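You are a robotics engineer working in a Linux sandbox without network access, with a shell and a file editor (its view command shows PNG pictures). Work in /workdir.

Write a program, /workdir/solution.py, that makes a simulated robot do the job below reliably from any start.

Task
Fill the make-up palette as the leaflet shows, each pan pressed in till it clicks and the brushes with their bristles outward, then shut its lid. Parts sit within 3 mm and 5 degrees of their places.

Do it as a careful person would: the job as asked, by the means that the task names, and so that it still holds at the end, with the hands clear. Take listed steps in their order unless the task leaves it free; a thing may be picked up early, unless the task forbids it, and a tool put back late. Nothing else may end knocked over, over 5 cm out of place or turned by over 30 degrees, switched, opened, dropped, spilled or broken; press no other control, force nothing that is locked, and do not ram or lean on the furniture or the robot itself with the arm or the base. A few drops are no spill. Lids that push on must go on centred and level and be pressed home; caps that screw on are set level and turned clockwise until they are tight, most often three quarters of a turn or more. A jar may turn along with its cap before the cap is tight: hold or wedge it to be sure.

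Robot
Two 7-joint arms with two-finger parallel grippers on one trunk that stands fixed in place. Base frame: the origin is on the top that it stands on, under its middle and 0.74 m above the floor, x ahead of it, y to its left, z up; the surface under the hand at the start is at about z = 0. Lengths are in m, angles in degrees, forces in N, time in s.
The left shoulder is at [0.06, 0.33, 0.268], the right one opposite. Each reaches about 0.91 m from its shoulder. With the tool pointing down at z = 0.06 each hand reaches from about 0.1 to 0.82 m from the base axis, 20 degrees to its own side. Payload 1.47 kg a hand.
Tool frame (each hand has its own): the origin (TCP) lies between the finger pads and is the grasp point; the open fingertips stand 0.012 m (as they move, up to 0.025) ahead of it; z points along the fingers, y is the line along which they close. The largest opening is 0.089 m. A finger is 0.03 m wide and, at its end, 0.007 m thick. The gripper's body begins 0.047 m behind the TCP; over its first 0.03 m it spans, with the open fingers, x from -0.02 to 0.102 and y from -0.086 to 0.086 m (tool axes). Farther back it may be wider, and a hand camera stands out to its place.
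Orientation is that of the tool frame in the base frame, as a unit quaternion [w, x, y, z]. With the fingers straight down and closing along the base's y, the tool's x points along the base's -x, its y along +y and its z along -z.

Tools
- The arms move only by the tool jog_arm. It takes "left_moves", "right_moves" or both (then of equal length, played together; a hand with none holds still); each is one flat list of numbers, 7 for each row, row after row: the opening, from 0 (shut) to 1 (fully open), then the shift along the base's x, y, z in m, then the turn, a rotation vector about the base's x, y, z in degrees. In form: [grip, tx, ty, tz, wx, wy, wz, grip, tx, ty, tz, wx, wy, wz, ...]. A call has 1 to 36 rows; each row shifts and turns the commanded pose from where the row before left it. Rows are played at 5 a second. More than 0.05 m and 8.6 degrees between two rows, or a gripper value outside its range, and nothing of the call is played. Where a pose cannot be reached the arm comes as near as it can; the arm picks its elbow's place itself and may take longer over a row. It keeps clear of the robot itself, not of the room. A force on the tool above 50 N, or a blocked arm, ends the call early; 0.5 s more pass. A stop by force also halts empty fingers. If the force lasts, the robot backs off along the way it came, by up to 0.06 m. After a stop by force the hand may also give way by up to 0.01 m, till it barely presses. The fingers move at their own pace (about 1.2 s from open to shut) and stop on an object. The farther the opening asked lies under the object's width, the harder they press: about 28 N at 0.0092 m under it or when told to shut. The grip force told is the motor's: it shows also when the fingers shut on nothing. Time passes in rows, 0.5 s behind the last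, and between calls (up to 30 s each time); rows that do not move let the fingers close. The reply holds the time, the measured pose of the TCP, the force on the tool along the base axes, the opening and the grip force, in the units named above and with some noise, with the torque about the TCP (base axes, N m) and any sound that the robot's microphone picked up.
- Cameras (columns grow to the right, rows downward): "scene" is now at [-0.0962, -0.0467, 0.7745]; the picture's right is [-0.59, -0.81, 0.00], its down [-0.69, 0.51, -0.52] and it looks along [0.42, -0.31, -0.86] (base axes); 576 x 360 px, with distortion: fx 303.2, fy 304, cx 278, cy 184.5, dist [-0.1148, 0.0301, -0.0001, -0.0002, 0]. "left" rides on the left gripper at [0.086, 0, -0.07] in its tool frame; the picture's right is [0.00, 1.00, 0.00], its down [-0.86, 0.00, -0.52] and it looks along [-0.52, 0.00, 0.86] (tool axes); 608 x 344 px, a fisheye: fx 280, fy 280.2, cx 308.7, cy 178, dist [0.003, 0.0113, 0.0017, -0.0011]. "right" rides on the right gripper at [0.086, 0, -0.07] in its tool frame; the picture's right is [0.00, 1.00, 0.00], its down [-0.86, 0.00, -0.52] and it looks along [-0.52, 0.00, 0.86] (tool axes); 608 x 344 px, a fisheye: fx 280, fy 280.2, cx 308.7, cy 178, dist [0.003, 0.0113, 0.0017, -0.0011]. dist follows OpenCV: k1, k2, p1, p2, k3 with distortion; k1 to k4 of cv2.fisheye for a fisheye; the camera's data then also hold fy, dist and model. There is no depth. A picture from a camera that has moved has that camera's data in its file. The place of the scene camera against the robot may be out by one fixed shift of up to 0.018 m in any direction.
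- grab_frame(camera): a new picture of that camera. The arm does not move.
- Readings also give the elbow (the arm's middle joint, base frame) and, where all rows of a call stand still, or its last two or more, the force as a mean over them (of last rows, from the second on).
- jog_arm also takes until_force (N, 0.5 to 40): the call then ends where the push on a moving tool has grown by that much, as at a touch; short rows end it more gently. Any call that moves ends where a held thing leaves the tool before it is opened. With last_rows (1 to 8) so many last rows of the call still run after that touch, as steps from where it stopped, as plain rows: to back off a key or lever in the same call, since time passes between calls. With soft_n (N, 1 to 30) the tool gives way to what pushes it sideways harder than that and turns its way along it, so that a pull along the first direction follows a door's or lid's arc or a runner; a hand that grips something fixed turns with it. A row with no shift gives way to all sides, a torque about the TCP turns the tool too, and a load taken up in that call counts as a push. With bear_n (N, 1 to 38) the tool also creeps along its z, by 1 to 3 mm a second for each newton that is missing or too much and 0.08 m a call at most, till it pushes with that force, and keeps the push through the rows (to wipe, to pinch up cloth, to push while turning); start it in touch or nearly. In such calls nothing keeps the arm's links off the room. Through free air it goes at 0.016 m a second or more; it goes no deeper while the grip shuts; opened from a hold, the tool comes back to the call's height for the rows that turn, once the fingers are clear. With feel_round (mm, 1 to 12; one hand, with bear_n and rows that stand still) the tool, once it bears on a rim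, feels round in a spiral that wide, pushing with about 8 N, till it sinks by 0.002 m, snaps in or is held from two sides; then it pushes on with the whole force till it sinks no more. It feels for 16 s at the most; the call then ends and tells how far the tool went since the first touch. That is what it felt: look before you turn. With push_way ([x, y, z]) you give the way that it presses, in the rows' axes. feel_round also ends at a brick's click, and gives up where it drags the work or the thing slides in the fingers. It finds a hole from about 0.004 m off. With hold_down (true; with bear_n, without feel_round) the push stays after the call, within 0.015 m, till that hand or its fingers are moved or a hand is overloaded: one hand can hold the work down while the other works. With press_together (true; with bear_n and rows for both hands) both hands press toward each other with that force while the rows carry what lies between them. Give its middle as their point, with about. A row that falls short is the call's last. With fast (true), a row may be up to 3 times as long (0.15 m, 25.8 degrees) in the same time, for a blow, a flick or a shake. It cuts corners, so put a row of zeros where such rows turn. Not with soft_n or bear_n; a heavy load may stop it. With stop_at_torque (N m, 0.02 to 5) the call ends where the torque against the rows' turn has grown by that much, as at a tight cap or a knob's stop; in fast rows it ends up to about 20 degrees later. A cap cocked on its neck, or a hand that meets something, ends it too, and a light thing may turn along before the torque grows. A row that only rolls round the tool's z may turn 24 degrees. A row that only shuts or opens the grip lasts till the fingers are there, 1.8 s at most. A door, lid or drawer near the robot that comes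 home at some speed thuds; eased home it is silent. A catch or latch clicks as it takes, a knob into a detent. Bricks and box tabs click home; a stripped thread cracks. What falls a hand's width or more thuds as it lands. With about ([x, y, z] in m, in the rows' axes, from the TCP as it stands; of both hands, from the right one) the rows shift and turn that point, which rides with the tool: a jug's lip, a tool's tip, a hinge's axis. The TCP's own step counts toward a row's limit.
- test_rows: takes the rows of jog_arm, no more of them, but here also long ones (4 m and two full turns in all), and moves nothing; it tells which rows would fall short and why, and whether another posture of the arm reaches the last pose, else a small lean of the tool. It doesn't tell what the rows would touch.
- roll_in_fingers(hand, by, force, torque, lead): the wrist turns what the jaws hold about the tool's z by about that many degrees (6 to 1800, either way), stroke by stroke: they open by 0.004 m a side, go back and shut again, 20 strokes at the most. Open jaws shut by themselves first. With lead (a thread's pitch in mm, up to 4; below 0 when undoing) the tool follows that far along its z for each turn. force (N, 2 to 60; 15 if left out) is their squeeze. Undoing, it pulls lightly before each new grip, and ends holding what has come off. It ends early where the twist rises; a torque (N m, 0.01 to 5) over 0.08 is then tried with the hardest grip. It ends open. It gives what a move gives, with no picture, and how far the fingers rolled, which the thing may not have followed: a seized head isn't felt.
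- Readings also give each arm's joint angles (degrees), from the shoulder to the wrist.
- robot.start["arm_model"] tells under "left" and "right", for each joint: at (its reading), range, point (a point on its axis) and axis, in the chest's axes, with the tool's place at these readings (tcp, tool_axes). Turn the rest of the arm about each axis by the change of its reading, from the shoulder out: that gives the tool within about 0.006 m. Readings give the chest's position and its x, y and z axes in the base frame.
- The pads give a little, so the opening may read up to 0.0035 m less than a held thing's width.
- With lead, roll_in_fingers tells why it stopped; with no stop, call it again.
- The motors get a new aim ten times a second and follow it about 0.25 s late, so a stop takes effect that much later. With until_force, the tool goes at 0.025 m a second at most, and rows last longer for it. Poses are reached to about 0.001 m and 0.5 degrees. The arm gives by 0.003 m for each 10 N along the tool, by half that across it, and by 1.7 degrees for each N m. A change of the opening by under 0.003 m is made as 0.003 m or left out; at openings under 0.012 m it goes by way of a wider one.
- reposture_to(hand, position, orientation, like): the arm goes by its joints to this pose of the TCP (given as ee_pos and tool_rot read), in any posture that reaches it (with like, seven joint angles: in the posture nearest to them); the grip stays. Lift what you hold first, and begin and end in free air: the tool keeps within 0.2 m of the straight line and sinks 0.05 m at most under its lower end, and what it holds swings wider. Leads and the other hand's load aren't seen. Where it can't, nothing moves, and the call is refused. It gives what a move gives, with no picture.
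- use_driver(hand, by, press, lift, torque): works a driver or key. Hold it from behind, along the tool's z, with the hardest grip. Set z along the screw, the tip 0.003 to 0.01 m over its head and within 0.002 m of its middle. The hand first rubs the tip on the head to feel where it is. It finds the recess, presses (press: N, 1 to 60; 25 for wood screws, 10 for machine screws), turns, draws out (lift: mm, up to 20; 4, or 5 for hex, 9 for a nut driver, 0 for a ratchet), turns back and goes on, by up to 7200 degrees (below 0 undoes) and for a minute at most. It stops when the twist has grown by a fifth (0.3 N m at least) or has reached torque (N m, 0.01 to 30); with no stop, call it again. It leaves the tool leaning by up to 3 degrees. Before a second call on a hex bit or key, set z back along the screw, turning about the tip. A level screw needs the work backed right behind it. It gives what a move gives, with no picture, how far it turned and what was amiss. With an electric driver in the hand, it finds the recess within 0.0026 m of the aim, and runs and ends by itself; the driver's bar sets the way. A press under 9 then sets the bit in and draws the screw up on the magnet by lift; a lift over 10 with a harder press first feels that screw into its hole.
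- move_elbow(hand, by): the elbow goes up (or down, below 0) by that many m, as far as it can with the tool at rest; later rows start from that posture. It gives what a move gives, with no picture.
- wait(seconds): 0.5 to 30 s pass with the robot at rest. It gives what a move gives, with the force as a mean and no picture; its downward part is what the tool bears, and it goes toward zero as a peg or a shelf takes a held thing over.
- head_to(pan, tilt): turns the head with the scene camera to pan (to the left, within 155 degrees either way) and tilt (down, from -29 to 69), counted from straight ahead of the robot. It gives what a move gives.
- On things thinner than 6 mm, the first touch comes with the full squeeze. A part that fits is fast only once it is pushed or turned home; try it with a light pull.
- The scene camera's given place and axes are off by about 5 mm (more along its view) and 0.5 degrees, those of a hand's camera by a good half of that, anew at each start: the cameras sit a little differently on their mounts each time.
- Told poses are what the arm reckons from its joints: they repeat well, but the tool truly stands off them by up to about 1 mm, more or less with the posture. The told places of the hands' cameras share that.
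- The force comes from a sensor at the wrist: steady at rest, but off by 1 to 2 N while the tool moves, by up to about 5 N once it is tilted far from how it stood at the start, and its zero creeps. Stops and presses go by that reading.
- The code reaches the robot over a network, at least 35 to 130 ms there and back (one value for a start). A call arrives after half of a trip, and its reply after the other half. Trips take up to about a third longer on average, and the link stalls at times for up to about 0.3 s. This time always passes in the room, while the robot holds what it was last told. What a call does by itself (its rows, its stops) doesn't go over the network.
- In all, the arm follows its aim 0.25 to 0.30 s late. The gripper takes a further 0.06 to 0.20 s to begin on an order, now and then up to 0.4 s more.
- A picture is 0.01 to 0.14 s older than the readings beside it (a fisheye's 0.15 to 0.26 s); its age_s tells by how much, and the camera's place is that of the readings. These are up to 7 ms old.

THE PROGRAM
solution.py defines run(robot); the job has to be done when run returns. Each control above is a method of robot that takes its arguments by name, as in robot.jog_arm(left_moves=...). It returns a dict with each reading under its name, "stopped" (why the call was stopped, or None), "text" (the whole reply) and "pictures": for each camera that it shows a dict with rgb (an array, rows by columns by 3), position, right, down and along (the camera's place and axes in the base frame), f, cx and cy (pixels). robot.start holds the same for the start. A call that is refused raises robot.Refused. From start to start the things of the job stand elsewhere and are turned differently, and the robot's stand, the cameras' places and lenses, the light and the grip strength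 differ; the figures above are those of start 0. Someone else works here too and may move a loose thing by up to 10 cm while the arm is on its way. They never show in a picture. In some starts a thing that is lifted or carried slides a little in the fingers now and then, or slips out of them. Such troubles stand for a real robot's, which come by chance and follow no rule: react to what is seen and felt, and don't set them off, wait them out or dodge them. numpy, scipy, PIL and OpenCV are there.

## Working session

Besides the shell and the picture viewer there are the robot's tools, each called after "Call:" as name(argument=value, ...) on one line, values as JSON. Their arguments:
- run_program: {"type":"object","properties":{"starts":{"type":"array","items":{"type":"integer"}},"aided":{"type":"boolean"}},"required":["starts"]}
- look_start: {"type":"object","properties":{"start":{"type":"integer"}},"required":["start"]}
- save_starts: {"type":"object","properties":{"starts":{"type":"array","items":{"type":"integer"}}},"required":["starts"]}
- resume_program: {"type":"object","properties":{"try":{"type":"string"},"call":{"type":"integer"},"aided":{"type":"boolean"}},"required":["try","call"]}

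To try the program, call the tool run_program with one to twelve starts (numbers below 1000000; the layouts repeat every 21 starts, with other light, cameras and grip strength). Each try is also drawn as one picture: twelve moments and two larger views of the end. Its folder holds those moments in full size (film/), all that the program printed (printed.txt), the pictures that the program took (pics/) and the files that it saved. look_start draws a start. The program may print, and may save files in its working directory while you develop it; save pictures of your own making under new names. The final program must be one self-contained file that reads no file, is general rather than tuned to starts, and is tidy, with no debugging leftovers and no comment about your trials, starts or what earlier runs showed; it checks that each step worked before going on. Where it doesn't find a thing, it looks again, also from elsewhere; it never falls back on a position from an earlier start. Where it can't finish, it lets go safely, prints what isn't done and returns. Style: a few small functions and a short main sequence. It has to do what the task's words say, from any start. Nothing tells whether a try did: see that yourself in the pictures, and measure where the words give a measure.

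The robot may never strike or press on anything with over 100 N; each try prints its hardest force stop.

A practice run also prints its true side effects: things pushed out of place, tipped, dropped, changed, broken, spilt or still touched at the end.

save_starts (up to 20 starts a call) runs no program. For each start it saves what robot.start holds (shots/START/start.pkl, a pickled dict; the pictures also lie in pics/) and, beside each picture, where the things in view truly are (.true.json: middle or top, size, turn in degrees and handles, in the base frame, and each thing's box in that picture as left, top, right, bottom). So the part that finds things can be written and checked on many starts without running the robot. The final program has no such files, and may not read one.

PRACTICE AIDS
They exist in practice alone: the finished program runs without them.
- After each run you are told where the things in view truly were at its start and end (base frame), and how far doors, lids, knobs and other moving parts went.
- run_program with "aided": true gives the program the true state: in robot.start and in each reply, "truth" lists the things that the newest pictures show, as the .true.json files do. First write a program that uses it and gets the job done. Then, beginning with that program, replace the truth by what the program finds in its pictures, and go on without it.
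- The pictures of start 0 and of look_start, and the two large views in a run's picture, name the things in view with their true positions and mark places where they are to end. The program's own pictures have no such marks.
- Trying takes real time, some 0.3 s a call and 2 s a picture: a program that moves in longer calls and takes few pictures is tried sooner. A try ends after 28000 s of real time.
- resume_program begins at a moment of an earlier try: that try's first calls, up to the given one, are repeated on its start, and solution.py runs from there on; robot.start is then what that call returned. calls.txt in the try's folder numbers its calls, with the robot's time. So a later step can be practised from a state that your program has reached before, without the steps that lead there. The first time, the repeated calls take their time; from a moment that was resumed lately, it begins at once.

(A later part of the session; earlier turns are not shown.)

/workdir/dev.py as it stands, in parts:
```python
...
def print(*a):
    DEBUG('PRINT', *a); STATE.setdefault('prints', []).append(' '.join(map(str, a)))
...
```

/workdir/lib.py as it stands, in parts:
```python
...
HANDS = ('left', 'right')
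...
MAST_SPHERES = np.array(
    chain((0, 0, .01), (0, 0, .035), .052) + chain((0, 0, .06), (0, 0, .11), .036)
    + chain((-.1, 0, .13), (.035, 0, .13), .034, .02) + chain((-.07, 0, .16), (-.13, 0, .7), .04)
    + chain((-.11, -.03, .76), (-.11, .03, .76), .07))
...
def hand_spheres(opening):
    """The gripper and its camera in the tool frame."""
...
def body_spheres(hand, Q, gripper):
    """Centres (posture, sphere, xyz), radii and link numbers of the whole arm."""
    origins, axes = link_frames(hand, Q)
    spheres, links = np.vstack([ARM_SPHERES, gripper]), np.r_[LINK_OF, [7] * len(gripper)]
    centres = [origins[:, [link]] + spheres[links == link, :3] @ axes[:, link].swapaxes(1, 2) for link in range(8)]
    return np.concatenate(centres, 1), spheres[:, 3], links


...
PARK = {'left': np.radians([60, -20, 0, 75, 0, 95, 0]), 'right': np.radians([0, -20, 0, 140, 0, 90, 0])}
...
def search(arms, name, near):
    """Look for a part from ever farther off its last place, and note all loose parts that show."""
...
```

Call:
run_program(starts=[0,1,2,3,4,5,6,7], aided=true)

```text
start 0: the program ran to its end; ended at 1861 s after 1164 calls; force stops 0; side effects: none; picture: runs/027_start0/film.png
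truly, at the start (base frame, m): make-up palette middle [0.279, -0.269, 0.007], turned -84.0 degrees; pink eye brush middle [0.391, -0.011, 0.005], turned -121.0 degrees; white eye brush middle [0.328, -0.606, 0.005], turned 36.0 degrees; champagne eye shadow pan middle [0.342, -0.495, 0.006], turned 13.0 degrees; gilt eye shadow pan middle [0.041, -0.136, 0.006], turned -178.0 degrees; copper eye shadow pan middle [0.161, -0.374, 0.006], turned -166.0 degrees; cocoa eye shadow pan middle [0.168, 0.064, 0.006], turned 139.0 degrees; plum eye shadow pan middle [0.283, 0.048, 0.006], turned 149.0 degrees; frost eye shadow pan middle [0.05, -0.451, 0.006], turned -108.0 degrees; slate eye shadow pan middle [0.389, -0.102, 0.006], turned 6.0 degrees; moss eye shadow pan middle [0.41, -0.532, 0.006], turned -177.0 degrees; lagoon eye shadow pan middle [0.22, -0.524, 0.006], turned 28.0 degrees; navy eye shadow pan middle [0.11, -0.191, 0.006], turned 138.0 degrees; petal blush pan middle [0.141, -0.597, 0.006], turned -133.0 degrees; poppy blush pan middle [0.144, -0.003, 0.006], turned -153.0 degrees; header card middle [0.401, 0.175, 0.104], turned -90.0 degrees
truly, at the end (base frame, m): make-up palette middle [0.29, -0.248, 0.007], turned -84.0 degrees; pink eye brush middle [0.284, -0.192, 0.013], turned 96.0 degrees; white eye brush middle [0.297, -0.309, 0.015], turned -84.0 degrees; champagne eye shadow pan middle [0.32, -0.146, 0.014], turned 6.0 degrees; gilt eye shadow pan middle [0.324, -0.182, 0.014], turned -84.0 degrees; copper eye shadow pan middle [0.327, -0.217, 0.014], turned 6.0 degrees; cocoa eye shadow pan middle [0.331, -0.252, 0.014], turned 96.0 degrees; plum eye shadow pan middle [0.334, -0.288, 0.014], turned 6.0 degrees; frost eye shadow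 pan middle [0.241, -0.154, 0.014], turned 6.0 degrees; slate eye shadow pan middle [0.244, -0.19, 0.014], turned 6.0 degrees; moss eye shadow pan middle [0.248, -0.225, 0.014], turned -84.0 degrees; lagoon eye shadow pan middle [0.251, -0.26, 0.014], turned 96.0 degrees; navy eye shadow pan middle [0.255, -0.296, 0.014], turned -174.0 degrees; petal blush pan middle [0.339, -0.334, 0.014], turned -68.0 degrees; poppy blush pan middle [0.26, -0.342, 0.014], turned -178.0 degrees; cocoa tester lipstick middle [0.377, 0.656, 0.043], turned -90.0 degrees
truly, parts that move: make-up palette lid turns from 0 (shut) to 140 (open) degrees: 140 at the start, 140 to 140 on the way, 140 at the end
19 mishaps; Not done: ['white brush'] 2.443460952792061
real 3126 clock 1861.4 pics 204

start 1: the program ran to its end; ended at 200 s after 124 calls; force stops 0; side effects: none; picture: runs/027_start1/film.png
truly, at the start (base frame, m): make-up palette middle [0.278, -0.069, 0.007], turned -108.0 degrees; pink eye brush middle [0.233, 0.129, 0.005], turned 169.0 degrees; white eye brush middle [0.273, -0.375, 0.005], turned 6.0 degrees; champagne eye shadow pan middle [0.173, -0.247, 0.006], turned -168.0 degrees; gilt eye shadow pan middle [0.221, 0.218, 0.006], turned -13.0 degrees; copper eye shadow pan middle [0.442, -0.268, 0.006], turned -40.0 degrees; cocoa eye shadow pan middle [0.049, 0.195, 0.006], turned -109.0 degrees; plum eye shadow pan middle [0.3, 0.231, 0.006], turned -43.0 degrees; frost eye shadow pan middle [0.042, -0.244, 0.006], turned 26.0 degrees; slate eye shadow pan middle [0.402, 0.13, 0.006], turned 61.0 degrees; moss eye shadow pan middle [0.388, -0.241, 0.006], turned -4.0 degrees; lagoon eye shadow pan middle [0.319, -0.449, 0.006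], turned 176.0 degrees; navy eye shadow pan middle [0.114, 0.171, 0.006], turned 15.0 degrees; petal blush pan middle [0.278, -0.258, 0.006], turned 158.0 degrees; poppy blush pan middle [0.089, -0.035, 0.006], turned -8.0 degrees; header card middle [0.401, 0.375, 0.104], turned -90.0 degrees
truly, at the end (base frame, m): make-up palette middle [0.277, -0.072, 0.007], turned -108.0 degrees; pink eye brush middle [0.233, 0.129, 0.005], turned 169.0 degrees; white eye brush middle [0.273, -0.375, 0.005], turned 6.0 degrees; champagne eye shadow pan middle [0.263, -0.045, 0.019], turned -151.0 degrees; gilt eye shadow pan middle [0.221, 0.218, 0.006], turned -13.0 degrees; copper eye shadow pan middle [0.442, -0.268, 0.006], turned -40.0 degrees; cocoa eye shadow pan middle [0.049, 0.195, 0.006], turned -109.0 degrees; plum eye shadow pan middle [0.3, 0.231, 0.006], turned -43.0 degrees; frost eye shadow pan middle [0.042, -0.244, 0.006], turned 26.0 degrees; slate eye shadow pan middle [0.402, 0.13, 0.006], turned 61.0 degrees; moss eye shadow pan middle [0.388, -0.241, 0.006], turned -4.0 degrees; lagoon eye shadow pan middle [0.319, -0.449, 0.006], turned 176.0 degrees; navy eye shadow pan middle [0.114, 0.171, 0.006], turned 15.0 degrees; petal blush pan middle [0.278, -0.258, 0.006], turned 158.0 degrees; poppy blush pan middle [0.089, -0.035, 0.006], turned -8.0 degrees; make-up palette lid middle [0.401, -0.112, 0.052], turned to 140.0 degrees (shut 0.0, open 140.0)
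truly, parts that move: make-up palette lid turns from 0 (shut) to 140 (open) degrees: 140 at the start, 140 to 140 on the way, 140 at the end
lambda>
    persist(arms, lambda: fit_step(arms, name), lambda: name in world.fitted, 10)
                          ~~~~~~~~^^^^^^^^^^^^
  File "solution.py", line 1377, in fit_step
    return insert(arms)
  File "solution.py", line 1244, in insert
    if lower_in(arms, place, puts[0]):
       ~~~~~~~~^^^^^^^^^^^^^^^^^^^^^^
  File "solution.py", line 1206, in lower_in
    hand, (p, R), heights = put.hand, held_pose(arms, place, put), []
                                      ~~~~~~~~~^^^^^^^^^^^^^^^^^^
  File "solution.py", line 1182, in held_pose
    return there.foot - R @ arms.held.foot, R
                            ^^^^^^^^^^^^^^
AttributeError: 'NoneType' object has no attribute 'foot'

0 mishaps; champagne slipped out
real 330 clock 199.7 pics 25

start 2: the program did not end by itself; ended at 1351 s after 817 calls; force stops 0; side effects: none; picture: runs/027_start2/film.png
truly, at the start (base frame, m): make-up palette middle [0.251, -0.084, 0.007], turned -88.0 degrees; pink eye brush middle [0.352, 0.128, 0.005], turned 170.0 degrees; white eye brush middle [0.283, -0.338, 0.005], turned 107.0 degrees; champagne eye shadow pan middle [0.451, -0.416, 0.006], turned -34.0 degrees; gilt eye shadow pan middle [0.014, 0.127, 0.006], turned 166.0 degrees; copper eye shadow pan middle [0.082, -0.202, 0.006], turned 39.0 degrees; cocoa eye shadow pan middle [0.126, 0.251, 0.006], turned -32.0 degrees; plum eye shadow pan middle [0.138, 0.096, 0.006], turned 62.0 degrees; frost eye shadow pan middle [0.402, -0.23, 0.006], turned -9.0 degrees; slate eye shadow pan middle [0.061, -0.111, 0.006], turned 0.0 degrees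; moss eye shadow pan middle [0.293, -0.433, 0.006], turned 9.0 degrees; lagoon eye shadow pan middle [0.382, -0.398, 0.006], turned 95.0 degrees; navy eye shadow pan middle [0.508, 0.093, 0.006], turned 155.0 degrees; petal blush pan middle [0.186, -0.379, 0.006], turned 114.0 degrees; poppy blush pan middle [0.308, 0.222, 0.006], turned 25.0 degrees; make-up palette lid middle [0.381, -0.08, 0.052], turned to 140.0 degrees (shut 0.0, open 140.0)
truly, at the end (base frame, m): make-up palette middle [0.252, -0.084, 0.007], turned -89.0 degrees; pink eye brush middle [0.352, 0.128, 0.005], turned 170.0 degrees; white eye brush middle [0.283, -0.338, 0.005], turned 107.0 degrees; champagne eye shadow pan middle [0.289, 0.015, 0.015], turned 91.0 degrees; gilt eye shadow pan middle [0.014, 0.127, 0.006], turned 166.0 degrees; copper eye shadow pan middle [0.082, -0.202, 0.006], turned 39.0 degrees; cocoa eye shadow pan middle [0.126, 0.251, 0.006], turned -32.0 degrees; plum eye shadow pan middle [0.138, 0.096, 0.006], turned 62.0 degrees; frost eye shadow pan middle [0.402, -0.23, 0.006], turned -9.0 degrees; slate eye shadow pan middle [0.061, -0.111, 0.006], turned 0.0 degrees; moss eye shadow pan middle [0.293, -0.433, 0.006], turned 9.0 degrees; lagoon eye shadow pan middle [0.382, -0.398, 0.006], turned 95.0 degrees; navy eye shadow pan middle [0.508, 0.093, 0.006], turned 155.0 degrees; petal blush pan middle [0.186, -0.379, 0.006], turned 114.0 degrees; poppy blush pan middle [0.308, 0.222, 0.006], turned 25.0 degrees; grey tier bar middle [0.255, 0.65, 0.009], turned -90.0 degrees
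truly, parts that move: make-up palette lid turns from 0 (shut) to 140 (open) degrees: 140 at the start, 140 to 140 on the way, 140 at the end

start 3: the program ran to its end; ended at 3257 s after 2037 calls; force stops 7, the hardest at 50 N; side effects: none; picture: runs/027_start3/film.png
truly, at the start (base frame, m): make-up palette middle [0.254, -0.156, 0.007], turned -93.0 degrees; pink eye brush middle [0.001, 0.172, 0.005], turned 28.0 degrees; white eye brush middle [0.147, -0.199, 0.005], turned 78.0 degrees; champagne eye shadow pan middle [0.36, -0.331, 0.006], turned 103.0 degrees; gilt eye shadow pan middle [0.213, 0.117, 0.006], turned -1.0 degrees; copper eye shadow pan middle [0.403, -0.423, 0.006], turned 62.0 degrees; cocoa eye shadow pan middle [0.373, 0.048, 0.006], turned 155.0 degrees; plum eye shadow pan middle [0.268, 0.116, 0.006], turned 147.0 degrees; frost eye shadow pan middle [0.271, -0.394, 0.006], turned 98.0 degrees; slate eye shadow pan middle [0.157, 0.054, 0.006], turned 137.0 degrees; moss eye shadow pan middle [0.156, -0.395, 0.006], turned 164.0 degrees; lagoon eye shadow pan middle [0.198, -0.338, 0.006], turned -175.0 degrees; navy eye shadow pan middle [0.271, 0.006, 0.006], turned 37.0 degrees; petal blush pan middle [0.316, -0.504, 0.006], turned 165.0 degrees; poppy blush pan middle [0.1, -0.023, 0.006], turned -175.0 degrees; make-up palette lid middle [0.384, -0.164, 0.052], turned to 140.0 degrees (shut 0.0, open 140.0)
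truly, at the end (base frame, m): make-up palette middle [0.28, -0.141, 0.007], turned -94.0 degrees; pink eye brush middle [0.283, -0.079, 0.015], turned 87.0 degrees; white eye brush middle [0.277, -0.197, 0.013], turned -94.0 degrees; champagne eye shadow pan middle [0.326, -0.045, 0.015], turned 86.0 degrees; gilt eye shadow pan middle [0.324, -0.081, 0.014], turned 176.0 degrees; copper eye shadow pan middle [0.321, -0.116, 0.014], turned 177.0 degrees; cocoa eye shadow pan middle [0.319, -0.152, 0.014], turned 86.0 degrees; plum eye shadow pan middle [0.317, -0.187, 0.014], turned 86.0 degrees; frost eye shadow pan middle [0.246, -0.04, 0.014], turned 86.0 degrees; slate eye shadow pan middle [0.32, -0.153, 0.025], turned 87.0 degrees; moss eye shadow pan middle [0.241, -0.111, 0.014], turned -94.0 degrees; lagoon eye shadow pan middle [0.239, -0.147, 0.014], turned 86.0 degrees; navy eye shadow pan middle [0.237, -0.182, 0.014], turned 176.0 degrees; petal blush pan middle [0.314, -0.234, 0.014], turned -170.0 degrees; poppy blush pan middle [0.234, -0.229, 0.014], turned -15.0 degrees; violet tester lipstick middle [0.221, 0.806, 0.043], turned -90.0 degrees
truly, parts that move: make-up palette lid turns from 0 (shut) to 140 (open) degrees: 140 at the start, 140 to 140 on the way, 140 at the end
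72 mishaps; Not done: ['champagne', 'slate', 'pink brush'] 2.443460952792061
real 5439 clock 3256.9 pics 343

start 4: the program ran to its end; ended at 1178 s after 672 calls; force stops 0; side effects: none; picture: runs/027_start4/film.png
truly, at the start (base frame, m): make-up palette middle [0.26, -0.377, 0.007], turned -85.0 degrees; pink eye brush middle [0.424, -0.273, 0.005], turned -109.0 degrees; white eye brush middle [0.437, -0.588, 0.005], turned 53.0 degrees; champagne eye shadow pan middle [0.129, -0.604, 0.006], turned 16.0 degrees; gilt eye shadow pan middle [0.218, -0.067, 0.006], turned 85.0 degrees; copper eye shadow pan middle [0.27, -0.571, 0.006], turned 175.0 degrees; cocoa eye shadow pan middle [0.155, -0.078, 0.006], turned -91.0 degrees; plum eye shadow pan middle [-0.011, -0.228, 0.006], turned 47.0 degrees; frost eye shadow pan middle [0.238, -0.64, 0.006], turned 121.0 degrees; slate eye shadow pan middle [0.314, -0.122, 0.006], turned -59.0 degrees; moss eye shadow pan middle [0.142, -0.455, 0.006], turned -179.0 degrees; lagoon eye shadow pan middle [0.498, -0.668, 0.006], turned -148.0 degrees; navy eye shadow pan middle [0.201, -0.135, 0.006], turned 30.0 degrees; petal blush pan middle [0.425, -0.432, 0.006], turned 112.0 degrees; poppy blush pan middle [0.053, -0.088, 0.006], turned -79.0 degrees; header card middle [0.401, 0.075, 0.104], turned -90.0 degrees
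truly, at the end (base frame, m): make-up palette middle [0.26, -0.375, 0.007], turned -86.0 degrees; pink eye brush middle [0.256, -0.317, 0.013], turned 94.0 degrees; white eye brush middle [0.264, -0.432, 0.013], turned -86.0 degrees; champagne eye shadow pan middle [0.294, -0.274, 0.014], turned 94.0 degrees; gilt eye shadow pan middle [0.296, -0.31, 0.014], turned 94.0 degrees; copper eye shadow pan middle [0.298, -0.345, 0.014], turned -176.0 degrees; cocoa eye shadow pan middle [0.301, -0.381, 0.014], turned -176.0 degrees; plum eye shadow pan middle [0.303, -0.416, 0.014], turned 94.0 degrees; frost eye shadow pan middle [0.214, -0.28, 0.014], turned 4.0 degrees; slate eye shadow pan middle [0.216, -0.315, 0.014], turned -86.0 degrees; moss eye shadow pan middle [0.219, -0.351, 0.014], turned 94.0 degrees; lagoon eye shadow pan middle [0.221, -0.386, 0.014], turned -86.0 degrees; navy eye shadow pan middle [0.224, -0.421, 0.014], turned -86.0 degrees; petal blush pan middle [0.307, -0.463, 0.014], turned 116.0 degrees; poppy blush pan middle [0.227, -0.468, 0.014], turned -151.0 degrees; lipstick rack middle [0.299, 0.608, 0.008], turned -90.0 degrees
truly, parts that move: make-up palette lid turns from 0 (shut) to 140 (open) degrees: 140 at the start, -0 to 140 on the way, -0 at the end
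14 mishaps; Not done: [] 0
real 2042 clock 1177.8 pics 78

start 5: the program ran to its end; ended at 839 s after 475 calls; force stops 0; side effects: none; picture: runs/027_start5/film.png
truly, at the start (base frame, m): make-up palette middle [0.265, -0.439, 0.007], turned -105.0 degrees; pink eye brush middle [0.315, -0.081, 0.005], turned 24.0 degrees; white eye brush middle [0.086, -0.561, 0.005], turned -87.0 degrees; champagne eye shadow pan middle [0.259, -0.749, 0.006], turned -128.0 degrees; gilt eye shadow pan middle [0.298, -0.269, 0.006], turned 109.0 degrees; copper eye shadow pan middle [0.024, -0.633, 0.006], turned -53.0 degrees; cocoa eye shadow pan middle [0.483, -0.11, 0.006], turned -156.0 degrees; plum eye shadow pan middle [0.146, -0.26, 0.006], turned 85.0 degrees; frost eye shadow pan middle [0.398, -0.654, 0.006], turned 170.0 degrees; slate eye shadow pan middle [0.207, -0.212, 0.006], turned -158.0 degrees; moss eye shadow pan middle [-0.005, -0.515, 0.006], turned -12.0 degrees; lagoon eye shadow pan middle [0.34, -0.62, 0.006], turned -109.0 degrees; navy eye shadow pan middle [0.111, -0.078, 0.006], turned 89.0 degrees; petal blush pan middle [0.095, -0.687, 0.006], turned 109.0 degrees; poppy blush pan middle [0.327, -0.182, 0.006], turned 110.0 degrees; header card middle [0.401, 0.075, 0.104], turned -90.0 degrees
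truly, at the end (base frame, m): make-up palette middle [0.271, -0.443, 0.007], turned -105.0 degrees; pink eye brush middle [0.286, -0.386, 0.013], turned 75.0 degrees; white eye brush middle [0.256, -0.499, 0.013], turned -105.0 degrees; champagne eye shadow pan middle [0.335, -0.359, 0.014], turned -105.0 degrees; gilt eye shadow pan middle [0.326, -0.393, 0.014], turned 75.0 degrees; copper eye shadow pan middle [0.317, -0.427, 0.014], turned 75.0 degrees; cocoa eye shadow pan middle [0.308, -0.461, 0.014], turned 76.0 degrees; plum eye shadow pan middle [0.299, -0.496, 0.014], turned -15.0 degrees; frost eye shadow pan middle [0.258, -0.338, 0.014], turned 165.0 degrees; slate eye shadow pan middle [0.249, -0.372, 0.014], turned 165.0 degrees; moss eye shadow pan middle [0.24, -0.407, 0.014], turned -15.0 degrees; lagoon eye shadow pan middle [0.23, -0.441, 0.014], turned 75.0 degrees; navy eye shadow pan middle [0.221, -0.475, 0.014], turned -15.0 degrees; petal blush pan middle [0.287, -0.541, 0.014], turned -146.0 degrees; poppy blush pan middle [0.209, -0.521, 0.014], turned 68.0 degrees; sand tester lipstick middle [0.221, 0.608, 0.043], turned -90.0 degrees
truly, parts that move: make-up palette lid turns from 0 (shut) to 140 (open) degrees: 140 at the start, -0 to 140 on the way, -0 at the end
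13 mishaps; Not done: [] 0
real 1304 clock 839.2 pics 58

start 6: the program ran to its end; ended at 1988 s after 1244 calls; force stops 0; side effects: none; picture: runs/027_start6/film.png
truly, at the start (base frame, m): make-up palette middle [0.282, -0.297, 0.007], turned -92.0 degrees; pink eye brush middle [0.173, -0.017, 0.005], turned 162.0 degrees; white eye brush middle [0.398, -0.385, 0.005], turned -114.0 degrees; champagne eye shadow pan middle [0.418, -0.57, 0.006], turned 25.0 degrees; gilt eye shadow pan middle [0.358, -0.134, 0.006], turned -135.0 degrees; copper eye shadow pan middle [0.406, -0.48, 0.006], turned 50.0 degrees; cocoa eye shadow pan middle [0.16, -0.123, 0.006], turned -126.0 degrees; plum eye shadow pan middle [0.117, -0.191, 0.006], turned -47.0 degrees; frost eye shadow pan middle [0.21, -0.524, 0.006], turned 70.0 degrees; slate eye shadow pan middle [0.312, 0.003, 0.006], turned 12.0 degrees; moss eye shadow pan middle [0.123, -0.46, 0.006], turned -22.0 degrees; lagoon eye shadow pan middle [0.216, -0.606, 0.006], turned -126.0 degrees; navy eye shadow pan middle [0.411, -0.004, 0.006], turned 128.0 degrees; petal blush pan middle [0.049, -0.484, 0.006], turned -132.0 degrees; poppy blush pan middle [0.329, -0.058, 0.006], turned 109.0 degrees; header card middle [0.401, 0.175, 0.104], turned -90.0 degrees
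truly, at the end (base frame, m): make-up palette middle [0.302, -0.314, 0.007], turned -93.0 degrees; pink eye brush middle [0.304, -0.256, 0.013], turned 87.0 degrees; white eye brush middle [0.299, -0.371, 0.013], turned -92.0 degrees; champagne eye shadow pan middle [0.372, -0.255, 0.021], turned -2.0 degrees; gilt eye shadow pan middle [0.341, -0.253, 0.016], turned 178.0 degrees; copper eye shadow pan middle [0.343, -0.289, 0.014], turned -93.0 degrees; cocoa eye shadow pan middle [0.341, -0.324, 0.014], turned 178.0 degrees; plum eye shadow pan middle [0.34, -0.36, 0.014], turned -2.0 degrees; frost eye shadow pan middle [0.266, -0.214, 0.014], turned 87.0 degrees; slate eye shadow pan middle [0.265, -0.25, 0.014], turned -3.0 degrees; moss eye shadow pan middle [0.263, -0.285, 0.014], turned 87.0 degrees; lagoon eye shadow pan middle [0.262, -0.321, 0.014], turned -93.0 degrees; navy eye shadow pan middle [0.26, -0.356, 0.014], turned 178.0 degrees; petal blush pan middle [0.338, -0.407, 0.014], turned 46.0 degrees; poppy blush pan middle [0.258, -0.403, 0.014], turned 47.0 degrees; cocoa tester lipstick middle [0.377, 0.656, 0.043], turned -90.0 degrees
truly, parts that move: make-up palette lid turns from 0 (shut) to 140 (open) degrees: 140 at the start, 85 to 140 on the way, 140 at the end
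26 mishaps; Not done: ['champagne', 'gilt'] 2.443460952792061
real 3398 clock 1987.7 pics 192

start 7: the program did not end by itself; ended at 925 s after 570 calls; force stops 0; side effects: none; picture: runs/027_start7/film.png
truly, at the start (base frame, m): make-up palette middle [0.271, -0.073, 0.007], turned -87.0 degrees; pink eye brush middle [0.384, 0.188, 0.005], turned -63.0 degrees; white eye brush middle [0.209, -0.323, 0.005], turned 112.0 degrees; champagne eye shadow pan middle [0.107, -0.109, 0.006], turned -20.0 degrees; gilt eye shadow pan middle [0.13, 0.031, 0.006], turned 131.0 degrees; copper eye shadow pan middle [0.488, -0.367, 0.006], turned 15.0 degrees; cocoa eye shadow pan middle [0.022, 0.086, 0.006], turned -27.0 degrees; plum eye shadow pan middle [0.378, 0.099, 0.006], turned 56.0 degrees; frost eye shadow pan middle [0.301, -0.267, 0.006], turned -161.0 degrees; slate eye shadow pan middle [0.157, 0.129, 0.006], turned 92.0 degrees; moss eye shadow pan middle [0.255, -0.407, 0.006], turned 145.0 degrees; lagoon eye shadow pan middle [0.366, -0.297, 0.006], turned -146.0 degrees; navy eye shadow pan middle [0.304, 0.155, 0.006], turned -28.0 degrees; petal blush pan middle [0.138, -0.175, 0.006], turned -172.0 degrees; poppy blush pan middle [0.054, 0.163, 0.006], turned -106.0 degrees; header card middle [0.401, 0.375, 0.104], turned -90.0 degrees
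truly, at the end (base frame, m): make-up palette middle [0.284, -0.076, 0.007], turned -86.0 degrees; pink eye brush middle [0.384, 0.188, 0.005], turned -63.0 degrees; white eye brush middle [0.209, -0.323, 0.005], turned 112.0 degrees; champagne eye shadow pan middle [0.317, 0.025, 0.014], turned -86.0 degrees; gilt eye shadow pan middle [0.32, -0.011, 0.014], turned 94.0 degrees; copper eye shadow pan middle [0.322, -0.046, 0.014], turned 4.0 degrees; cocoa eye shadow pan middle [0.324, -0.082, 0.014], turned 4.0 degrees; plum eye shadow pan middle [0.327, -0.117, 0.014], turned 4.0 degrees; frost eye shadow pan middle [0.238, 0.02, 0.015], turned 4.0 degrees; slate eye shadow pan middle [0.157, 0.129, 0.006], turned 92.0 degrees; moss eye shadow pan middle [0.255, -0.407, 0.006], turned 145.0 degrees; lagoon eye shadow pan middle [0.366, -0.297, 0.006], turned -146.0 degrees; navy eye shadow pan middle [0.304, 0.155, 0.006], turned -28.0 degrees; petal blush pan middle [0.33, -0.164, 0.014], turned -34.0 degrees; poppy blush pan middle [0.054, 0.163, 0.006], turned -106.0 degrees; grey tier bar middle [0.255, 0.65, 0.009], turned -90.0 degrees
truly, parts that move: make-up palette lid turns from 0 (shut) to 140 (open) degrees: 140 at the start, 140 to 140 on the way, 140 at the end
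```

```bash
cd /workdir; cat > sm.sh <<'EOF'
#!/bin/sh
# sm.sh run [from to] : summary of a log
awk -v a=${2:-0} -v b=${3:-99999} '$1+0>=a && $1+0<=b' runs/$1/log.txt | grep -E " (touch|press|plan|PRINT|REFUSED|strayed|needs|lid|push|shut|sight|palette) " | sed -e 's/np.float64(\([^)]*\))/\1/g' -e "s/[(),']//g" -e 's/  */ /g' -e 's/sight [a-z ]*\[[^]]*\] err/s/' -e 's/palette \[[^]]*\] [-0-9.]* err/P/' -e 's/share //' -e 's/touch [a-z ]*[0-9] /t/' -e 's/press [a-z ]*/p/' -e 's/ True$//' | cut -c1-${4:-110} | awk '{t=$1; $1=""; if ($2=="plan") printf "\n%d%s", t, $0; else printf " |%s", $0}'; echo
EOF
chmod +x sm.sh; ./sm.sh 027_start4; ./sm.sh 027_start5; tail -c 600 runs/027_start2/printed.txt; tail -3 runs/027_start2/log.txt | cut -c1-200;  tail -3 runs/027_start7/log.txt | cut -c1-200
```

```text
 | PRINT the right arm found no way | PRINT the right arm found no way | PRINT the right arm found no way | PRINT the right arm found no way | PRINT the right arm found no way | PRINT the left arm found no way | P [-1.2 1.1 0. ] 179.9 0.82 | P [-1.9 0.3 0. ] 179.7 0.81 | survey wall -0.78 palette err [-1.2 1.1 0. ] -0.1 parts 14 {pink brush: err [-1.8 1.9 0. ] 0.0 moss: er
138 plan champagne [right 0 0 0.7 right 180 0 1.2] | look 19 sight right | s [-1.7 0.7 0. ] -0.4 | P [-1.8 -1.9 0.8] -0.3 0.48 | t3.0 | p-0.3 1
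172 plan gilt [left 0 0 0.7 left 180 0 0.7] | look 21 sight left | s [-0.8 0.1 0. ] 0.5 | P [-0.3 0.6 0.4] 0.0 0.89 | t2.9 | p6.5 1
212 plan copper [right 270 0 0.9 right 180 0 1.3] | look 23 sight right | s [-1.5 0.8 0. ] 0.3 | P [-2.1 1.3 0.7] -0.1 0.91 | t1.7 | p0.1 1
249 plan cocoa [right 90 0 0.8 right 180 0 0.9] | look 25 sight right | s [-1.1 -0.1 0. ] 0.3 | P [-1.6 -1. 0.7] -0.0 0.60 | t5.6 | t5.7 | t1.6 | p-0.3 1
284 plan plum [left 270 30 2.5 left 180 30 1.6] | look 27 sight left | s [-0.9 1.1 0. ] 1.1 | P [-1.7 1.1 0.2] 0.2 0.88 | t2.0 | p5.3 0 | p7.6 1
333 plan petal None False | needs {petal: 1.53588974175501 pink brush: 1.53588974175501} | P [ 0.6 -10.5 -0.3] -0.0 0.16 | lid right 1 0.4886921905584123 0.0 2.443460952792061 1.53588974175501 Thingname=palette shape=palette f | lid held False 0.0 None [-0.6 0.0 0.6] | PRINT the fingers lost the lid
358 plan petal None False | needs {petal: 1.53588974175501 pink brush: 1.53588974175501} | P [-1.8 -6.7 -1.6] 3.0 0.28 | lid right 1 0.4886921905584123 0.0 2.443460952792061 1.53588974175501 Thingname=palette shape=palette f | lid held True 0.0032 None [0.9 0.2 0.3] | P [-1.2 0.9 -0.5] 0.1 0.92 | P [-1.3 1.1 -0.4] 0.2 0.87 | look 33 sight right | s [-1.6 0.8 0. ] -0.0 | look 34 sight right | s [-0.9 0.9 0. ] -0.0 | look 35 sight right | s [-1.9 0.3 0. ] -0.2 | look 36 sight right | s [-1.5 1. 0. ] -0.1
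439 plan petal [right 210 0 1.2 right 0 0 0.5] | P [-2.7 0.9 0.4] 0.1 0.66 | lid right 1 0.4886921905584123 0.0 1.53588974175501 2.443460952792061 Thingname=palette shape=palette f | lid held True 0.0029 None [-1.0 0.7 1.0] | P [-1.3 0.4 -0.5] -0.0 0.96 | P [-1.4 0.5 -0.4] 0.1 0.80
470 plan petal [right 0 0 1.3 right 180 0 0.6] | look 40 sight right | s [-0.8 1.1 0. ] -0.0 | P [-1. 2.5 -1.1] 0.4 0.52 | t4.8 | t1.5 | p-0.1 1
502 plan frost [right 270 30 1.3 right 180 30 2.2] | look 42 sight right | s [-0. 1.8 0. ] 0.2 | P [-0.5 1.6 -0.4] 0.5 0.67 | t4.0 | t4.8 | t5.6 | t4.7 | t5.4 | t5.8 | t5.3 | t5.6 | P [-0.9 0.5 -0.5] 0.3 0.92 | P [-1. 0.7 -0.3] 0.4 0.89 | REFUSED reposture_to it found no way there; nothing moved | strayed to [-29 -46 -4 28 10 83 -128] it found no way there; nothing moved | REFUSED reposture_to it found no way there; nothing moved | strayed to [-29 -46 -4 28 10 83 -128] it found no way there; nothing moved | REFUSED reposture_to it found no way there; nothing moved | strayed to [-29 -46 -4 28 10 83 -128] it found no way there; nothing moved | PRINT the right arm found no way | look 46 sight right | s [-0.5 0.3 0. ] 0.0
579 plan frost [right 270 0 0.3 right 180 0 4.2] | look 47 sight right | s [-1.2 0.6 0. ] 0.0 | REFUSED reposture_to it found no way there; nothing moved | strayed to [29 -29 -29 26 68 -12 62] it found no way there; nothing moved | REFUSED reposture_to it found no way there; nothing moved | strayed to [29 -29 -29 26 68 -12 62] it found no way there; nothing moved | REFUSED reposture_to it found no way there; nothing moved | strayed to [29 -29 -29 26 68 -12 62] it found no way there; nothing moved | PRINT the right arm found no way | look 48 sight right | s [-1. 1.1 0. ] 0.3
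612 plan frost [right 270 0 0.1 right 0 0 4.3] | look 49 sight right | s [-0.9 1.2 0. ] 0.2 | P [-0.5 0.1 0. ] 0.3 0.71 | t3.5 | t4.3 | t5.4 | t1.7 | p0.2 1
654 plan slate [left 0 0 0.6 left 180 0 1.9] | look 51 sight left | s [-1.6 -0.1 0. ] 0.3 | P [-0.9 0.2 0.6] 0.5 0.58 | t3.3 | t4.2 | t5.1 | t1.4 | p7.5 1
707 plan moss [right 180 45 2.5 right 0 45 2.5] | look 53 sight right | s [0.2 0.2 0. ] -0.7 | REFUSED reposture_to it found no way there; nothing moved | strayed to [78 33 -98 27 10 74 140] it found no way there; nothing moved | REFUSED reposture_to it found no way there; nothing moved | strayed to [78 33 -98 27 10 74 140] it found no way there; nothing moved | REFUSED reposture_to it found no way there; nothing moved | strayed to [78 33 -98 27 10 74 140] it found no way there; nothing moved | PRINT the right arm found no way | look 54 sight right | s [-1.1 0.8 0. ] -0.7
746 plan moss [right 180 45 1.6 right 0 45 2.6] | look 55 sight right | s [-1. 0.8 0. ] -0.9 | P [-2. -1.5 0.1] 0.2 0.79 | t1.5 | p-0.4 1
772 plan lagoon [right 0 0 1.1 right 180 0 3.2] | look 57 sight right | s [-1.4 0.1 0. ] 0.5 | REFUSED reposture_to it found no way there; nothing moved | strayed to [15 -16 -30 60 69 13 120] it found no way there; nothing moved | REFUSED reposture_to it found no way there; nothing moved | strayed to [15 -16 -30 60 69 13 120] it found no way there; nothing moved | REFUSED reposture_to it found no way there; nothing moved | strayed to [15 -16 -30 60 69 13 120] it found no way there; nothing moved | PRINT the right arm found no way | look 58 sight right | s [-1.9 0.9 0. ] 0.1
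812 plan lagoon [right 0 30 1.1 right 0 30 1.9] | look 59 sight right | s [-0.5 -0.2 0. ] 0.6 | REFUSED reposture_to it found no way there; nothing moved | strayed to [-28 17 -9 63 -16 71 152] it found no way there; nothing moved | REFUSED reposture_to it found no way there; nothing moved | strayed to [-28 17 -9 63 -16 71 152] it found no way there; nothing moved | REFUSED reposture_to it found no way there; nothing moved | strayed to [-28 17 -9 63 -16 71 152] it found no way there; nothing moved | PRINT the right arm found no way | look 60 sight right | s [-0. 0.3 0. ] 0.6
837 plan lagoon [right 0 30 1.1 right 0 30 2.6] | look 61 sight right | s [-0.2 0.9 0. ] 0.4 | REFUSED reposture_to it found no way there; nothing moved | strayed to [-30 5 -7 47 -18 67 154] it found no way there; nothing moved | REFUSED reposture_to it found no way there; nothing moved | strayed to [-30 5 -7 47 -18 67 154] it found no way there; nothing moved | REFUSED reposture_to it found no way there; nothing moved | strayed to [-30 5 -7 47 -18 67 154] it found no way there; nothing moved | PRINT the right arm found no way | look 62 sight right | s [-0.7 0.3 0. ] 0.1
859 plan lagoon [right 0 30 1.1 right 0 30 3.1] | look 63 sight right | s [-0.5 0.6 0. ] 0.3 | REFUSED reposture_to it found no way there; nothing moved | strayed to [-28 6 -8 47 -18 68 154] it found no way there; nothing moved | REFUSED reposture_to it found no way there; nothing moved | strayed to [-28 6 -8 47 -18 68 154] it found no way there; nothing moved | REFUSED reposture_to it found no way there; nothing moved | strayed to [-28 6 -8 47 -18 68 154] it found no way there; nothing moved | PRINT the right arm found no way | look 64 sight right | s [-0.5 1. 0. ] 0.6
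896 plan lagoon [right 0 0 0.4 right 180 0 3.6] | look 65 sight right | s [-1.4 0.9 0. ] -0.3 | REFUSED reposture_to it found no way there; nothing moved | strayed to [-18 -6 -33 24 -10 12 141] it found no way there; nothing moved | P [-1.3 -0.1 0.5] 0.5 0.57 | t4.2 | t3.9 | t5.4 | t1.5 | p0.3 1
941 plan navy [right 90 -15 1.4 right 180 -15 2.5] | look 67 sight right | s [-1.3 -0.1 0. ] -0.7 | P [-1.1 1.5 -0.5] 0.4 0.67 | t3.3 | t5.4 | t4.1 | t3.0 | t5.4 | t5.1 | t4.8 | t4.1 | P [-1.6 0. -0.3] 0.1 0.90 | P [-1.7 0.2 0. ] 0.2 0.78 | P [-1. 0.7 -0.1] 0.1 0.67 | t1.4 | p0.0 1
1022 plan poppy [right 120 -15 2.5 right 180 -15 1.1] | look 72 sight right | s [-1.6 -0.2 0. ] 0.0 | P [-1.1 1.6 -0.4] 0.0 0.57 | t1.9 | p-0.2 1
1059 plan pink brush [left 0 0 0.7 left 0 0 1.1] | look 74 sight left | s [-2.5 0.7 0. ] 0.1 | P [-0.5 0.1 -0.1] 0.3 0.51 | t1.4 | p-0.5 0
1099 plan white brush [right 0 0 0.7 right 0 0 1.8] | look 76 sight right | s [-1.3 1.2 0. ] 0.3 | P [-1.1 0.6 0. ] 0.2 0.67 | t0.5 | p0.0 0 | P [ 0.3 -0.4 1.4] 0.3 0.57 | lid right 1 0.4886921905584123 0.0 2.443460952792061 1.5707963267948966 Thingname=palette shape=palette | lid held True 0.0029 None [0.1 0.1 -2.0] | push right 0.07 1.5707963267948966 0.3490658503988659 None None [-0.4 0.3 0.1] | shut click stopped in row 8 right hand: the force on the tool changed by as much as was asked; the comm | PRINT Not done: [] 0
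 | REFUSED reposture_to it found no way there; nothing moved | strayed to [40 -24 -67 80 -27 95 -62] it found no way there; nothing moved | REFUSED reposture_to it found no way there; nothing moved | strayed to [40 -24 -67 80 -27 95 -62] it found no way there; nothing moved | REFUSED reposture_to it found no way there; nothing moved | strayed to [40 -24 -67 80 -27 95 -62] it found no way there; nothing moved | PRINT the left arm found no way | PRINT the left arm found no way | PRINT the left arm found no way | P [1.6 2.7 0. ] -179.8 0.84 | P [-0.1 -0.1 0. ] -179.9 0.84 | survey wall -0.784 palette err [-0.1 -0.1 0. ] 0.1 parts 14 {gilt: err [-0.8 0.5 0. ] 1.0 plum: err [ 2
113 plan champagne None | look 17 sight right | s [-0.6 0.9 0. ] -0.6 | look 18 sight right | s [0.7 1.5 0. ] -0.0
149 plan champagne [right 0 0 0.7 right 180 0 1.0] | look 19 sight right | s [-0.3 0. 0. ] 0.4 | P [-0.5 -0.4 0.4] -0.1 0.69 | t1.3 | p-0.3 1
182 plan gilt [right 90 0 1.0 right 180 0 0.6] | look 21 sight right | s [-1. 0.4 0. ] 0.2 | P [-0.5 -0.2 0.2] 0.1 0.67 | t1.4 | p0.1 1
207 plan copper [right 270 0 0.4 right 180 0 0.6] | look 23 sight right | s [-0.3 -0.2 0. ] 0.8 | P [-0.9 -0.3 -0.3] 0.1 0.61 | t1.4 | p-0.2 1
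236 plan cocoa [right 90 0 0.4 right 180 0 0.5] | look 25 sight right | s [-0.8 0.5 0. ] 0.6 | P [-0.1 0.6 -0.6] 0.7 0.72 | t1.4 | p-0.3 1
267 plan plum None | PRINT the left arm found no way
286 plan plum None | look 27 sight right | s [0.3 1.2 0. ] 0.1 | look 28 sight right | s [-0. 0.1 0. ] -0.1
342 plan plum [right 90 0 0.5 right 0 0 0.7] | look 29 sight right | s [-0.8 -0.2 0. ] 0.1 | P [-0.6 0.7 -0.8] 0.4 0.75 | t1.7 | p0.2 1
369 plan petal [right 240 0 0.6 right 180 0 0.2] | look 31 sight right | s [-0.4 -0.1 0. ] 0.0 | P [-0.8 -0.1 -0. ] -0.2 0.79 | t1.3 | p0.1 1
396 plan frost [right 0 0 1.0 right 180 0 2.9] | look 33 sight right | s [-1.1 -0.1 0. ] 0.1 | REFUSED reposture_to it found no way there; nothing moved | strayed to [-9 -12 -15 45 36 5 44] it found no way there; nothing moved | REFUSED reposture_to it found no way there; nothing moved | strayed to [-9 -12 -15 45 36 5 44] it found no way there; nothing moved | REFUSED reposture_to it found no way there; nothing moved | strayed to [-9 -12 -15 45 36 5 44] it found no way there; nothing moved | PRINT the right arm found no way | look 34 sight right | s [-0.2 0.2 0. ] 0.3
424 plan frost [left 270 0 0.7 left 180 0 1.3] | PRINT the left arm found no way
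430 plan frost [left 180 0 1.4 left 0 0 1.8] | PRINT the left arm found no way
430 plan frost [right 0 30 1.5 right 180 30 2.0] | look 35 sight right | s [-0.3 0.7 0. ] -0.1 | P [-0.7 1. -0.5] -0.1 0.75 | t2.0 | p-0.4 1
468 plan slate [left 90 15 1.1 left 180 15 1.5] | PRINT the left arm found no way
472 plan slate [left 270 15 1.9 left 180 15 1.7] | PRINT the left arm found no way
472 plan slate [left 180 -15 2.3 left 0 -15 1.9] | PRINT the left arm found no way
472 plan slate [right 90 30 2.0 right 180 30 2.2] | look 37 sight right | s [-0.6 0.7 0. ] 0.8 | P [-0.3 0.9 0. ] -0.0 0.78 | t2.0 | p-0.3 1
517 plan moss [right 270 -15 1.5 right 180 -15 2.5] | look 39 sight right | s [-1.3 0. 0. ] -0.9 | P [-0.8 -0.1 0.3] -0.3 0.62 | t1.7 | p-0.1 1
549 plan lagoon [right 0 0 0.7 right 180 0 2.1] | look 41 sight right | s [-1. 0.3 0. ] 0.1 | REFUSED reposture_to it found no way there; nothing moved | strayed to [11 -35 -33 29 57 -19 21] it found no way there; nothing moved | REFUSED reposture_to it found no way there; nothing moved | strayed to [11 -35 -33 29 57 -19 21] it found no way there; nothing moved | REFUSED reposture_to it found no way there; nothing moved | strayed to [11 -35 -33 29 57 -19 21] it found no way there; nothing moved | PRINT the right arm found no way | look 42 sight right | s [-0.1 0.2 0. ] -0.3
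577 plan lagoon [right 0 0 0.1 right 0 0 2.6] | look 43 sight right | s [0.2 0. 0. ] -0.4 | P [-1. 0.2 0.3] -0.3 0.75 | t1.6 | p0.2 1
602 plan navy [right 90 0 1.5 right 0 0 1.7] | look 45 sight right | s [-0.8 -0.3 0. ] -0.5 | P [-0.8 0.2 -0. ] -0.4 0.74 | t3.2 | t5.0 | t4.9 | t3.3 | t4.5 | t4.6 | t3.8 | t4.9 | P [-0.3 -0.3 -0.5] -0.2 0.76 | P [-0.6 -0.1 -0.4] -0.1 0.80 | P [-0.6 -0.5 0.3] -0.2 0.72 | t3.4 | t4.5 | t3.2 | t2.3 | p-0.3 1
676 plan poppy [right 0 0 0.5 right 180 0 1.3] | look 50 sight right | s [-0.4 -0.5 0. ] 0.0 | P [-0.6 0.2 0.1] -0.1 0.86 | t1.5 | p-0.0 1
705 plan pink brush [right 0 0 1.6 right 0 0 1.4] | look 52 sight right | s [-0.7 0.2 0. ] -0.3 | PRINT the fingers did not get hold of pink brush | PRINT the left arm found no way
740 plan pink brush [right 0 0 1.4 right 0 0 1.6] | look 54 sight right | s [-0.6 -0.6 0. ] 0.4 | P [-0.5 0.5 0.1] 0.0 0.61 | t1.6 | p0.1 0
774 plan white brush [right 0 15 1.4 right 0 15 1.2] | look 56 sight right | s [-0.9 -0.8 0. ] 0.3 | P [-0.8 -0.9 0.1] 0.1 0.59 | t0.0 | p-0.0 0 | P [-0.6 -0.5 -0.3] -0.0 0.75 | lid right 1 0.4886921905584123 3.141592653589793 2.443460952792061 1.5707963267948966 Thingname=palette | lid held True 0.0032 None [0.8 0.8 2.1] | push right 0.07 0.0 0.3490658503988659 None None [-0.2 1.3 0.4] | shut click stopped in row 8 right hand: the force on the tool changed by as much as was asked; the comm | PRINT Not done: [] 0
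1349.0 look 140 aim left
1349.0 PRINT champagne is nowhere to be seen
1350.9   hop left [60, -20, 0, 75, 0, 95, 153] [0.24  0.641 0.422] dev 3 T 1.9 True w 0.0889 
 922.2 look 97 aim left
 923.7   hop left [70, -43, -14, 44, -24, 91, 106] [0.278 0.488 0.33 ] dev 4 T 1.5 True w 0.0381 
 925.3   hop left [60, -20, 0, 75, 0, 95, 108] [0.24  0.641 0.422] dev 2 T 1.6 True w 0.0381 
```

```bash
cd /workdir && for r in 027_start2 027_start7; do ls -la runs/$r | grep -v pkl | head; tail -n 3 runs/$r/calls.txt | cut -c1-200; cat runs/$r/printed.txt | tail -5; ls -la --time-style=full-iso runs/$r/log.txt; done; ls -la --time-style=full-iso runs/027_start*/log.txt runs/027_start2/p001*; free -g; df -h /workdir | tail -1; du -sh runs
```

```text
total 88996
drwxr-xr-x  4 agent agent   12288 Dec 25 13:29 .
drwxr-xr-x 67 agent agent    4096 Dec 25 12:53 ..
-rw-r--r--  1 agent agent   17197 Jan  1  1970 calls.txt
drwxr-xr-x  2 agent agent    4096 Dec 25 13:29 film
-rw-r--r--  1 agent agent 1356251 Jan  1  1970 film.png
-rw-r--r--  1 agent agent   71250 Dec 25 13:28 log.txt
drwxr-xr-x  2 agent agent   12288 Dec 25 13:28 pics
-rw-r--r--  1 agent agent       0 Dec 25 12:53 printed.txt
-rw-r--r--  1 agent agent   72472 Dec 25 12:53 solution.py
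745 1349.0 s wait
746 1349.0 s grab_frame
747 1350.9 s reposture_to
-rw-r--r-- 1 agent agent 71250 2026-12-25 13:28:26.856859228 +0000 runs/027_start2/log.txt
total 62212
drwxr-xr-x  4 agent agent    4096 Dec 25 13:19 .
drwxr-xr-x 67 agent agent    4096 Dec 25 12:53 ..
-rw-r--r--  1 agent agent   12121 Jan  1  1970 calls.txt
drwxr-xr-x  2 agent agent    4096 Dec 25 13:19 film
-rw-r--r--  1 agent agent 1433786 Jan  1  1970 film.png
-rw-r--r--  1 agent agent   58178 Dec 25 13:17 log.txt
drwxr-xr-x  2 agent agent   12288 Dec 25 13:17 pics
-rw-r--r--  1 agent agent       0 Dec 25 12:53 printed.txt
-rw-r--r--  1 agent agent   72472 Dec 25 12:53 solution.py
555 922.4 s grab_frame
556 923.7 s reposture_to
557 925.3 s reposture_to
-rw-r--r-- 1 agent agent 58178 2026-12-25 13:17:25.914791266 +0000 runs/027_start7/log.txt
-rw-r--r-- 1 agent agent 115837 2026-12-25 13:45:07.853910526 +0000 runs/027_start0/log.txt
-rw-r--r-- 1 agent agent  13711 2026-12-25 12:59:10.287769741 +0000 runs/027_start1/log.txt
-rw-r--r-- 1 agent agent  71250 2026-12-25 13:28:26.856859228 +0000 runs/027_start2/log.txt
-rw-r--r-- 1 agent agent 627052 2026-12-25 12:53:05.543754357 +0000 runs/027_start2/p001_look_from_head_scene.pkl
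-rw-r--r-- 1 agent agent 220173 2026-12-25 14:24:15.939729737 +0000 runs/027_start3/log.txt
-rw-r--r-- 1 agent agent  92453 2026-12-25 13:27:03.633590422 +0000 runs/027_start4/log.txt
-rw-r--r-- 1 agent agent  64124 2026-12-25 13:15:21.482145144 +0000 runs/027_start5/log.txt
-rw-r--r-- 1 agent agent 160458 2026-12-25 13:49:38.101676522 +0000 runs/027_start6/log.txt
-rw-r--r-- 1 agent agent  58178 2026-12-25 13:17:25.914791266 +0000 runs/027_start7/log.txt
               total        used        free      shared  buff/cache   available
Mem:               3           0           2           0           0           3
Swap:              0           0           0
/dev/vda        252G  4.0G   78G   5% /
2.5G	runs
```

```bash
cd /workdir && cat > t34.py <<'EOF'
from lib import *
import re,glob,sys,collections
rows=[]
for f in sorted(glob.glob(sys.argv[1])):
    cur={'left':None,'right':None}; stray=None; refused=False; dirty={'left':True,'right':True}
    for l in open(f):
        if 'REFUSED reposture' in l: refused=True
        m=re.search(r'strayed to (\[.*?\])',l)
        if m: stray=np.radians(eval(m[1]))
        m=re.search(r' jog (\w+) (\d+)',l)
        if m and m[2]!='0': dirty[m[1]]=True
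        m=re.search(r'^ *([\d.]+) +hop (\w+) (\[.*?\]) .* dev (\d+) T ([\d.]+) (.*?) w ([\d.]+)',l)
        if m:
            h=m[2]; q=np.radians(eval(m[3])); a=stray if refused else (None if dirty[h] else cur[h])
            rows.append((f[5:16],float(m[1]),h,a,q,refused,int(m[4]),float(m[5]),float(m[7])))
            cur[h]=stray if stray is not None else q; dirty[h]=False; stray=None; refused=False
def feats(h,Q,w):
    c,r,L=body_spheres(h,Q,hand_spheres(w)); o=HANDS[h=='left']; ic,ir,il=body_spheres(o,PARK[o],hand_spheres(.089)); out={}
    d=lambda A,ra,B,rb:(np.linalg.norm(A[:,:,None]-B[:,None],axis=-1)-ra[:,None]-rb).min()
    out['other']=d(c[:,L>=2],r[L>=2],ic,ir); out['mast']=d(c[:,L>=2],r[L>=2],MAST_SPHERES[None,:,:3],MAST_SPHERES[:,3])
    for i,js in ((0,(4,5,6,7)),(1,(4,5,6,7)),(2,(5,6,7)),(3,(5,6,7)),(4,(7,)),(5,(7,))):
        for j in js: out[f'{i}{j}']=d(c[:,L==i],r[L==i],c[:,L==j],r[L==j])
    return out
seen=set(); ok=collections.defaultdict(list); bad=[]
for f,t,h,a,q,ref,dev,T,w in rows:
    key=(f,tuple(q),ref)
    if key in seen: continue
    seen.add(key)
    if ref: bad.append((f,t,h,a,q,feats(h,q[None],w),feats(h,a[None],w),feats(h,np.linspace(a,q,12),w)))
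    elif dev<8:
        for k,v in feats(h,q[None] if a is None else np.linspace(a,q,5),w).items(): ok[k].append(v)
        ok['q4'].append(q[3])
lo={k:np.percentile(v,.3) for k,v in ok.items()}; print(len(ok['q4']),{k:round(v*1e3) for k,v in lo.items()})
for f,t,h,a,q,g,s,p in bad:
    sh=lambda d:' '.join('%s:%d'%(k,v*1e3) for k,v in d.items() if v<lo[k]+.004)
    print(f[-1],int(t),h[0],np.degrees(a).round().astype(int).tolist(),np.degrees(q).round().astype(int).tolist(),'G',sh(g),'| P',sh(p))
print('strays',[(f[-1],t,dev,T) for f,t,h,a,q,ref,dev,T,w in rows if not ref and (dev>20 or T>4.5)])
EOF
python3 t34.py 'runs/027*/log.txt' | sed 's/, / /g' | cut -c1-220 | head -60
```

```text
Traceback (most recent call last):
  File "/workdir/t34.py", line 29, in <module>
    if ref: bad.append((f,t,h,a,q,feats(h,q[None],w),feats(h,a[None],w),feats(h,np.linspace(a,q,12),w)))
                                                             ~^^^^^^
TypeError: 'NoneType' object is not subscriptable
```

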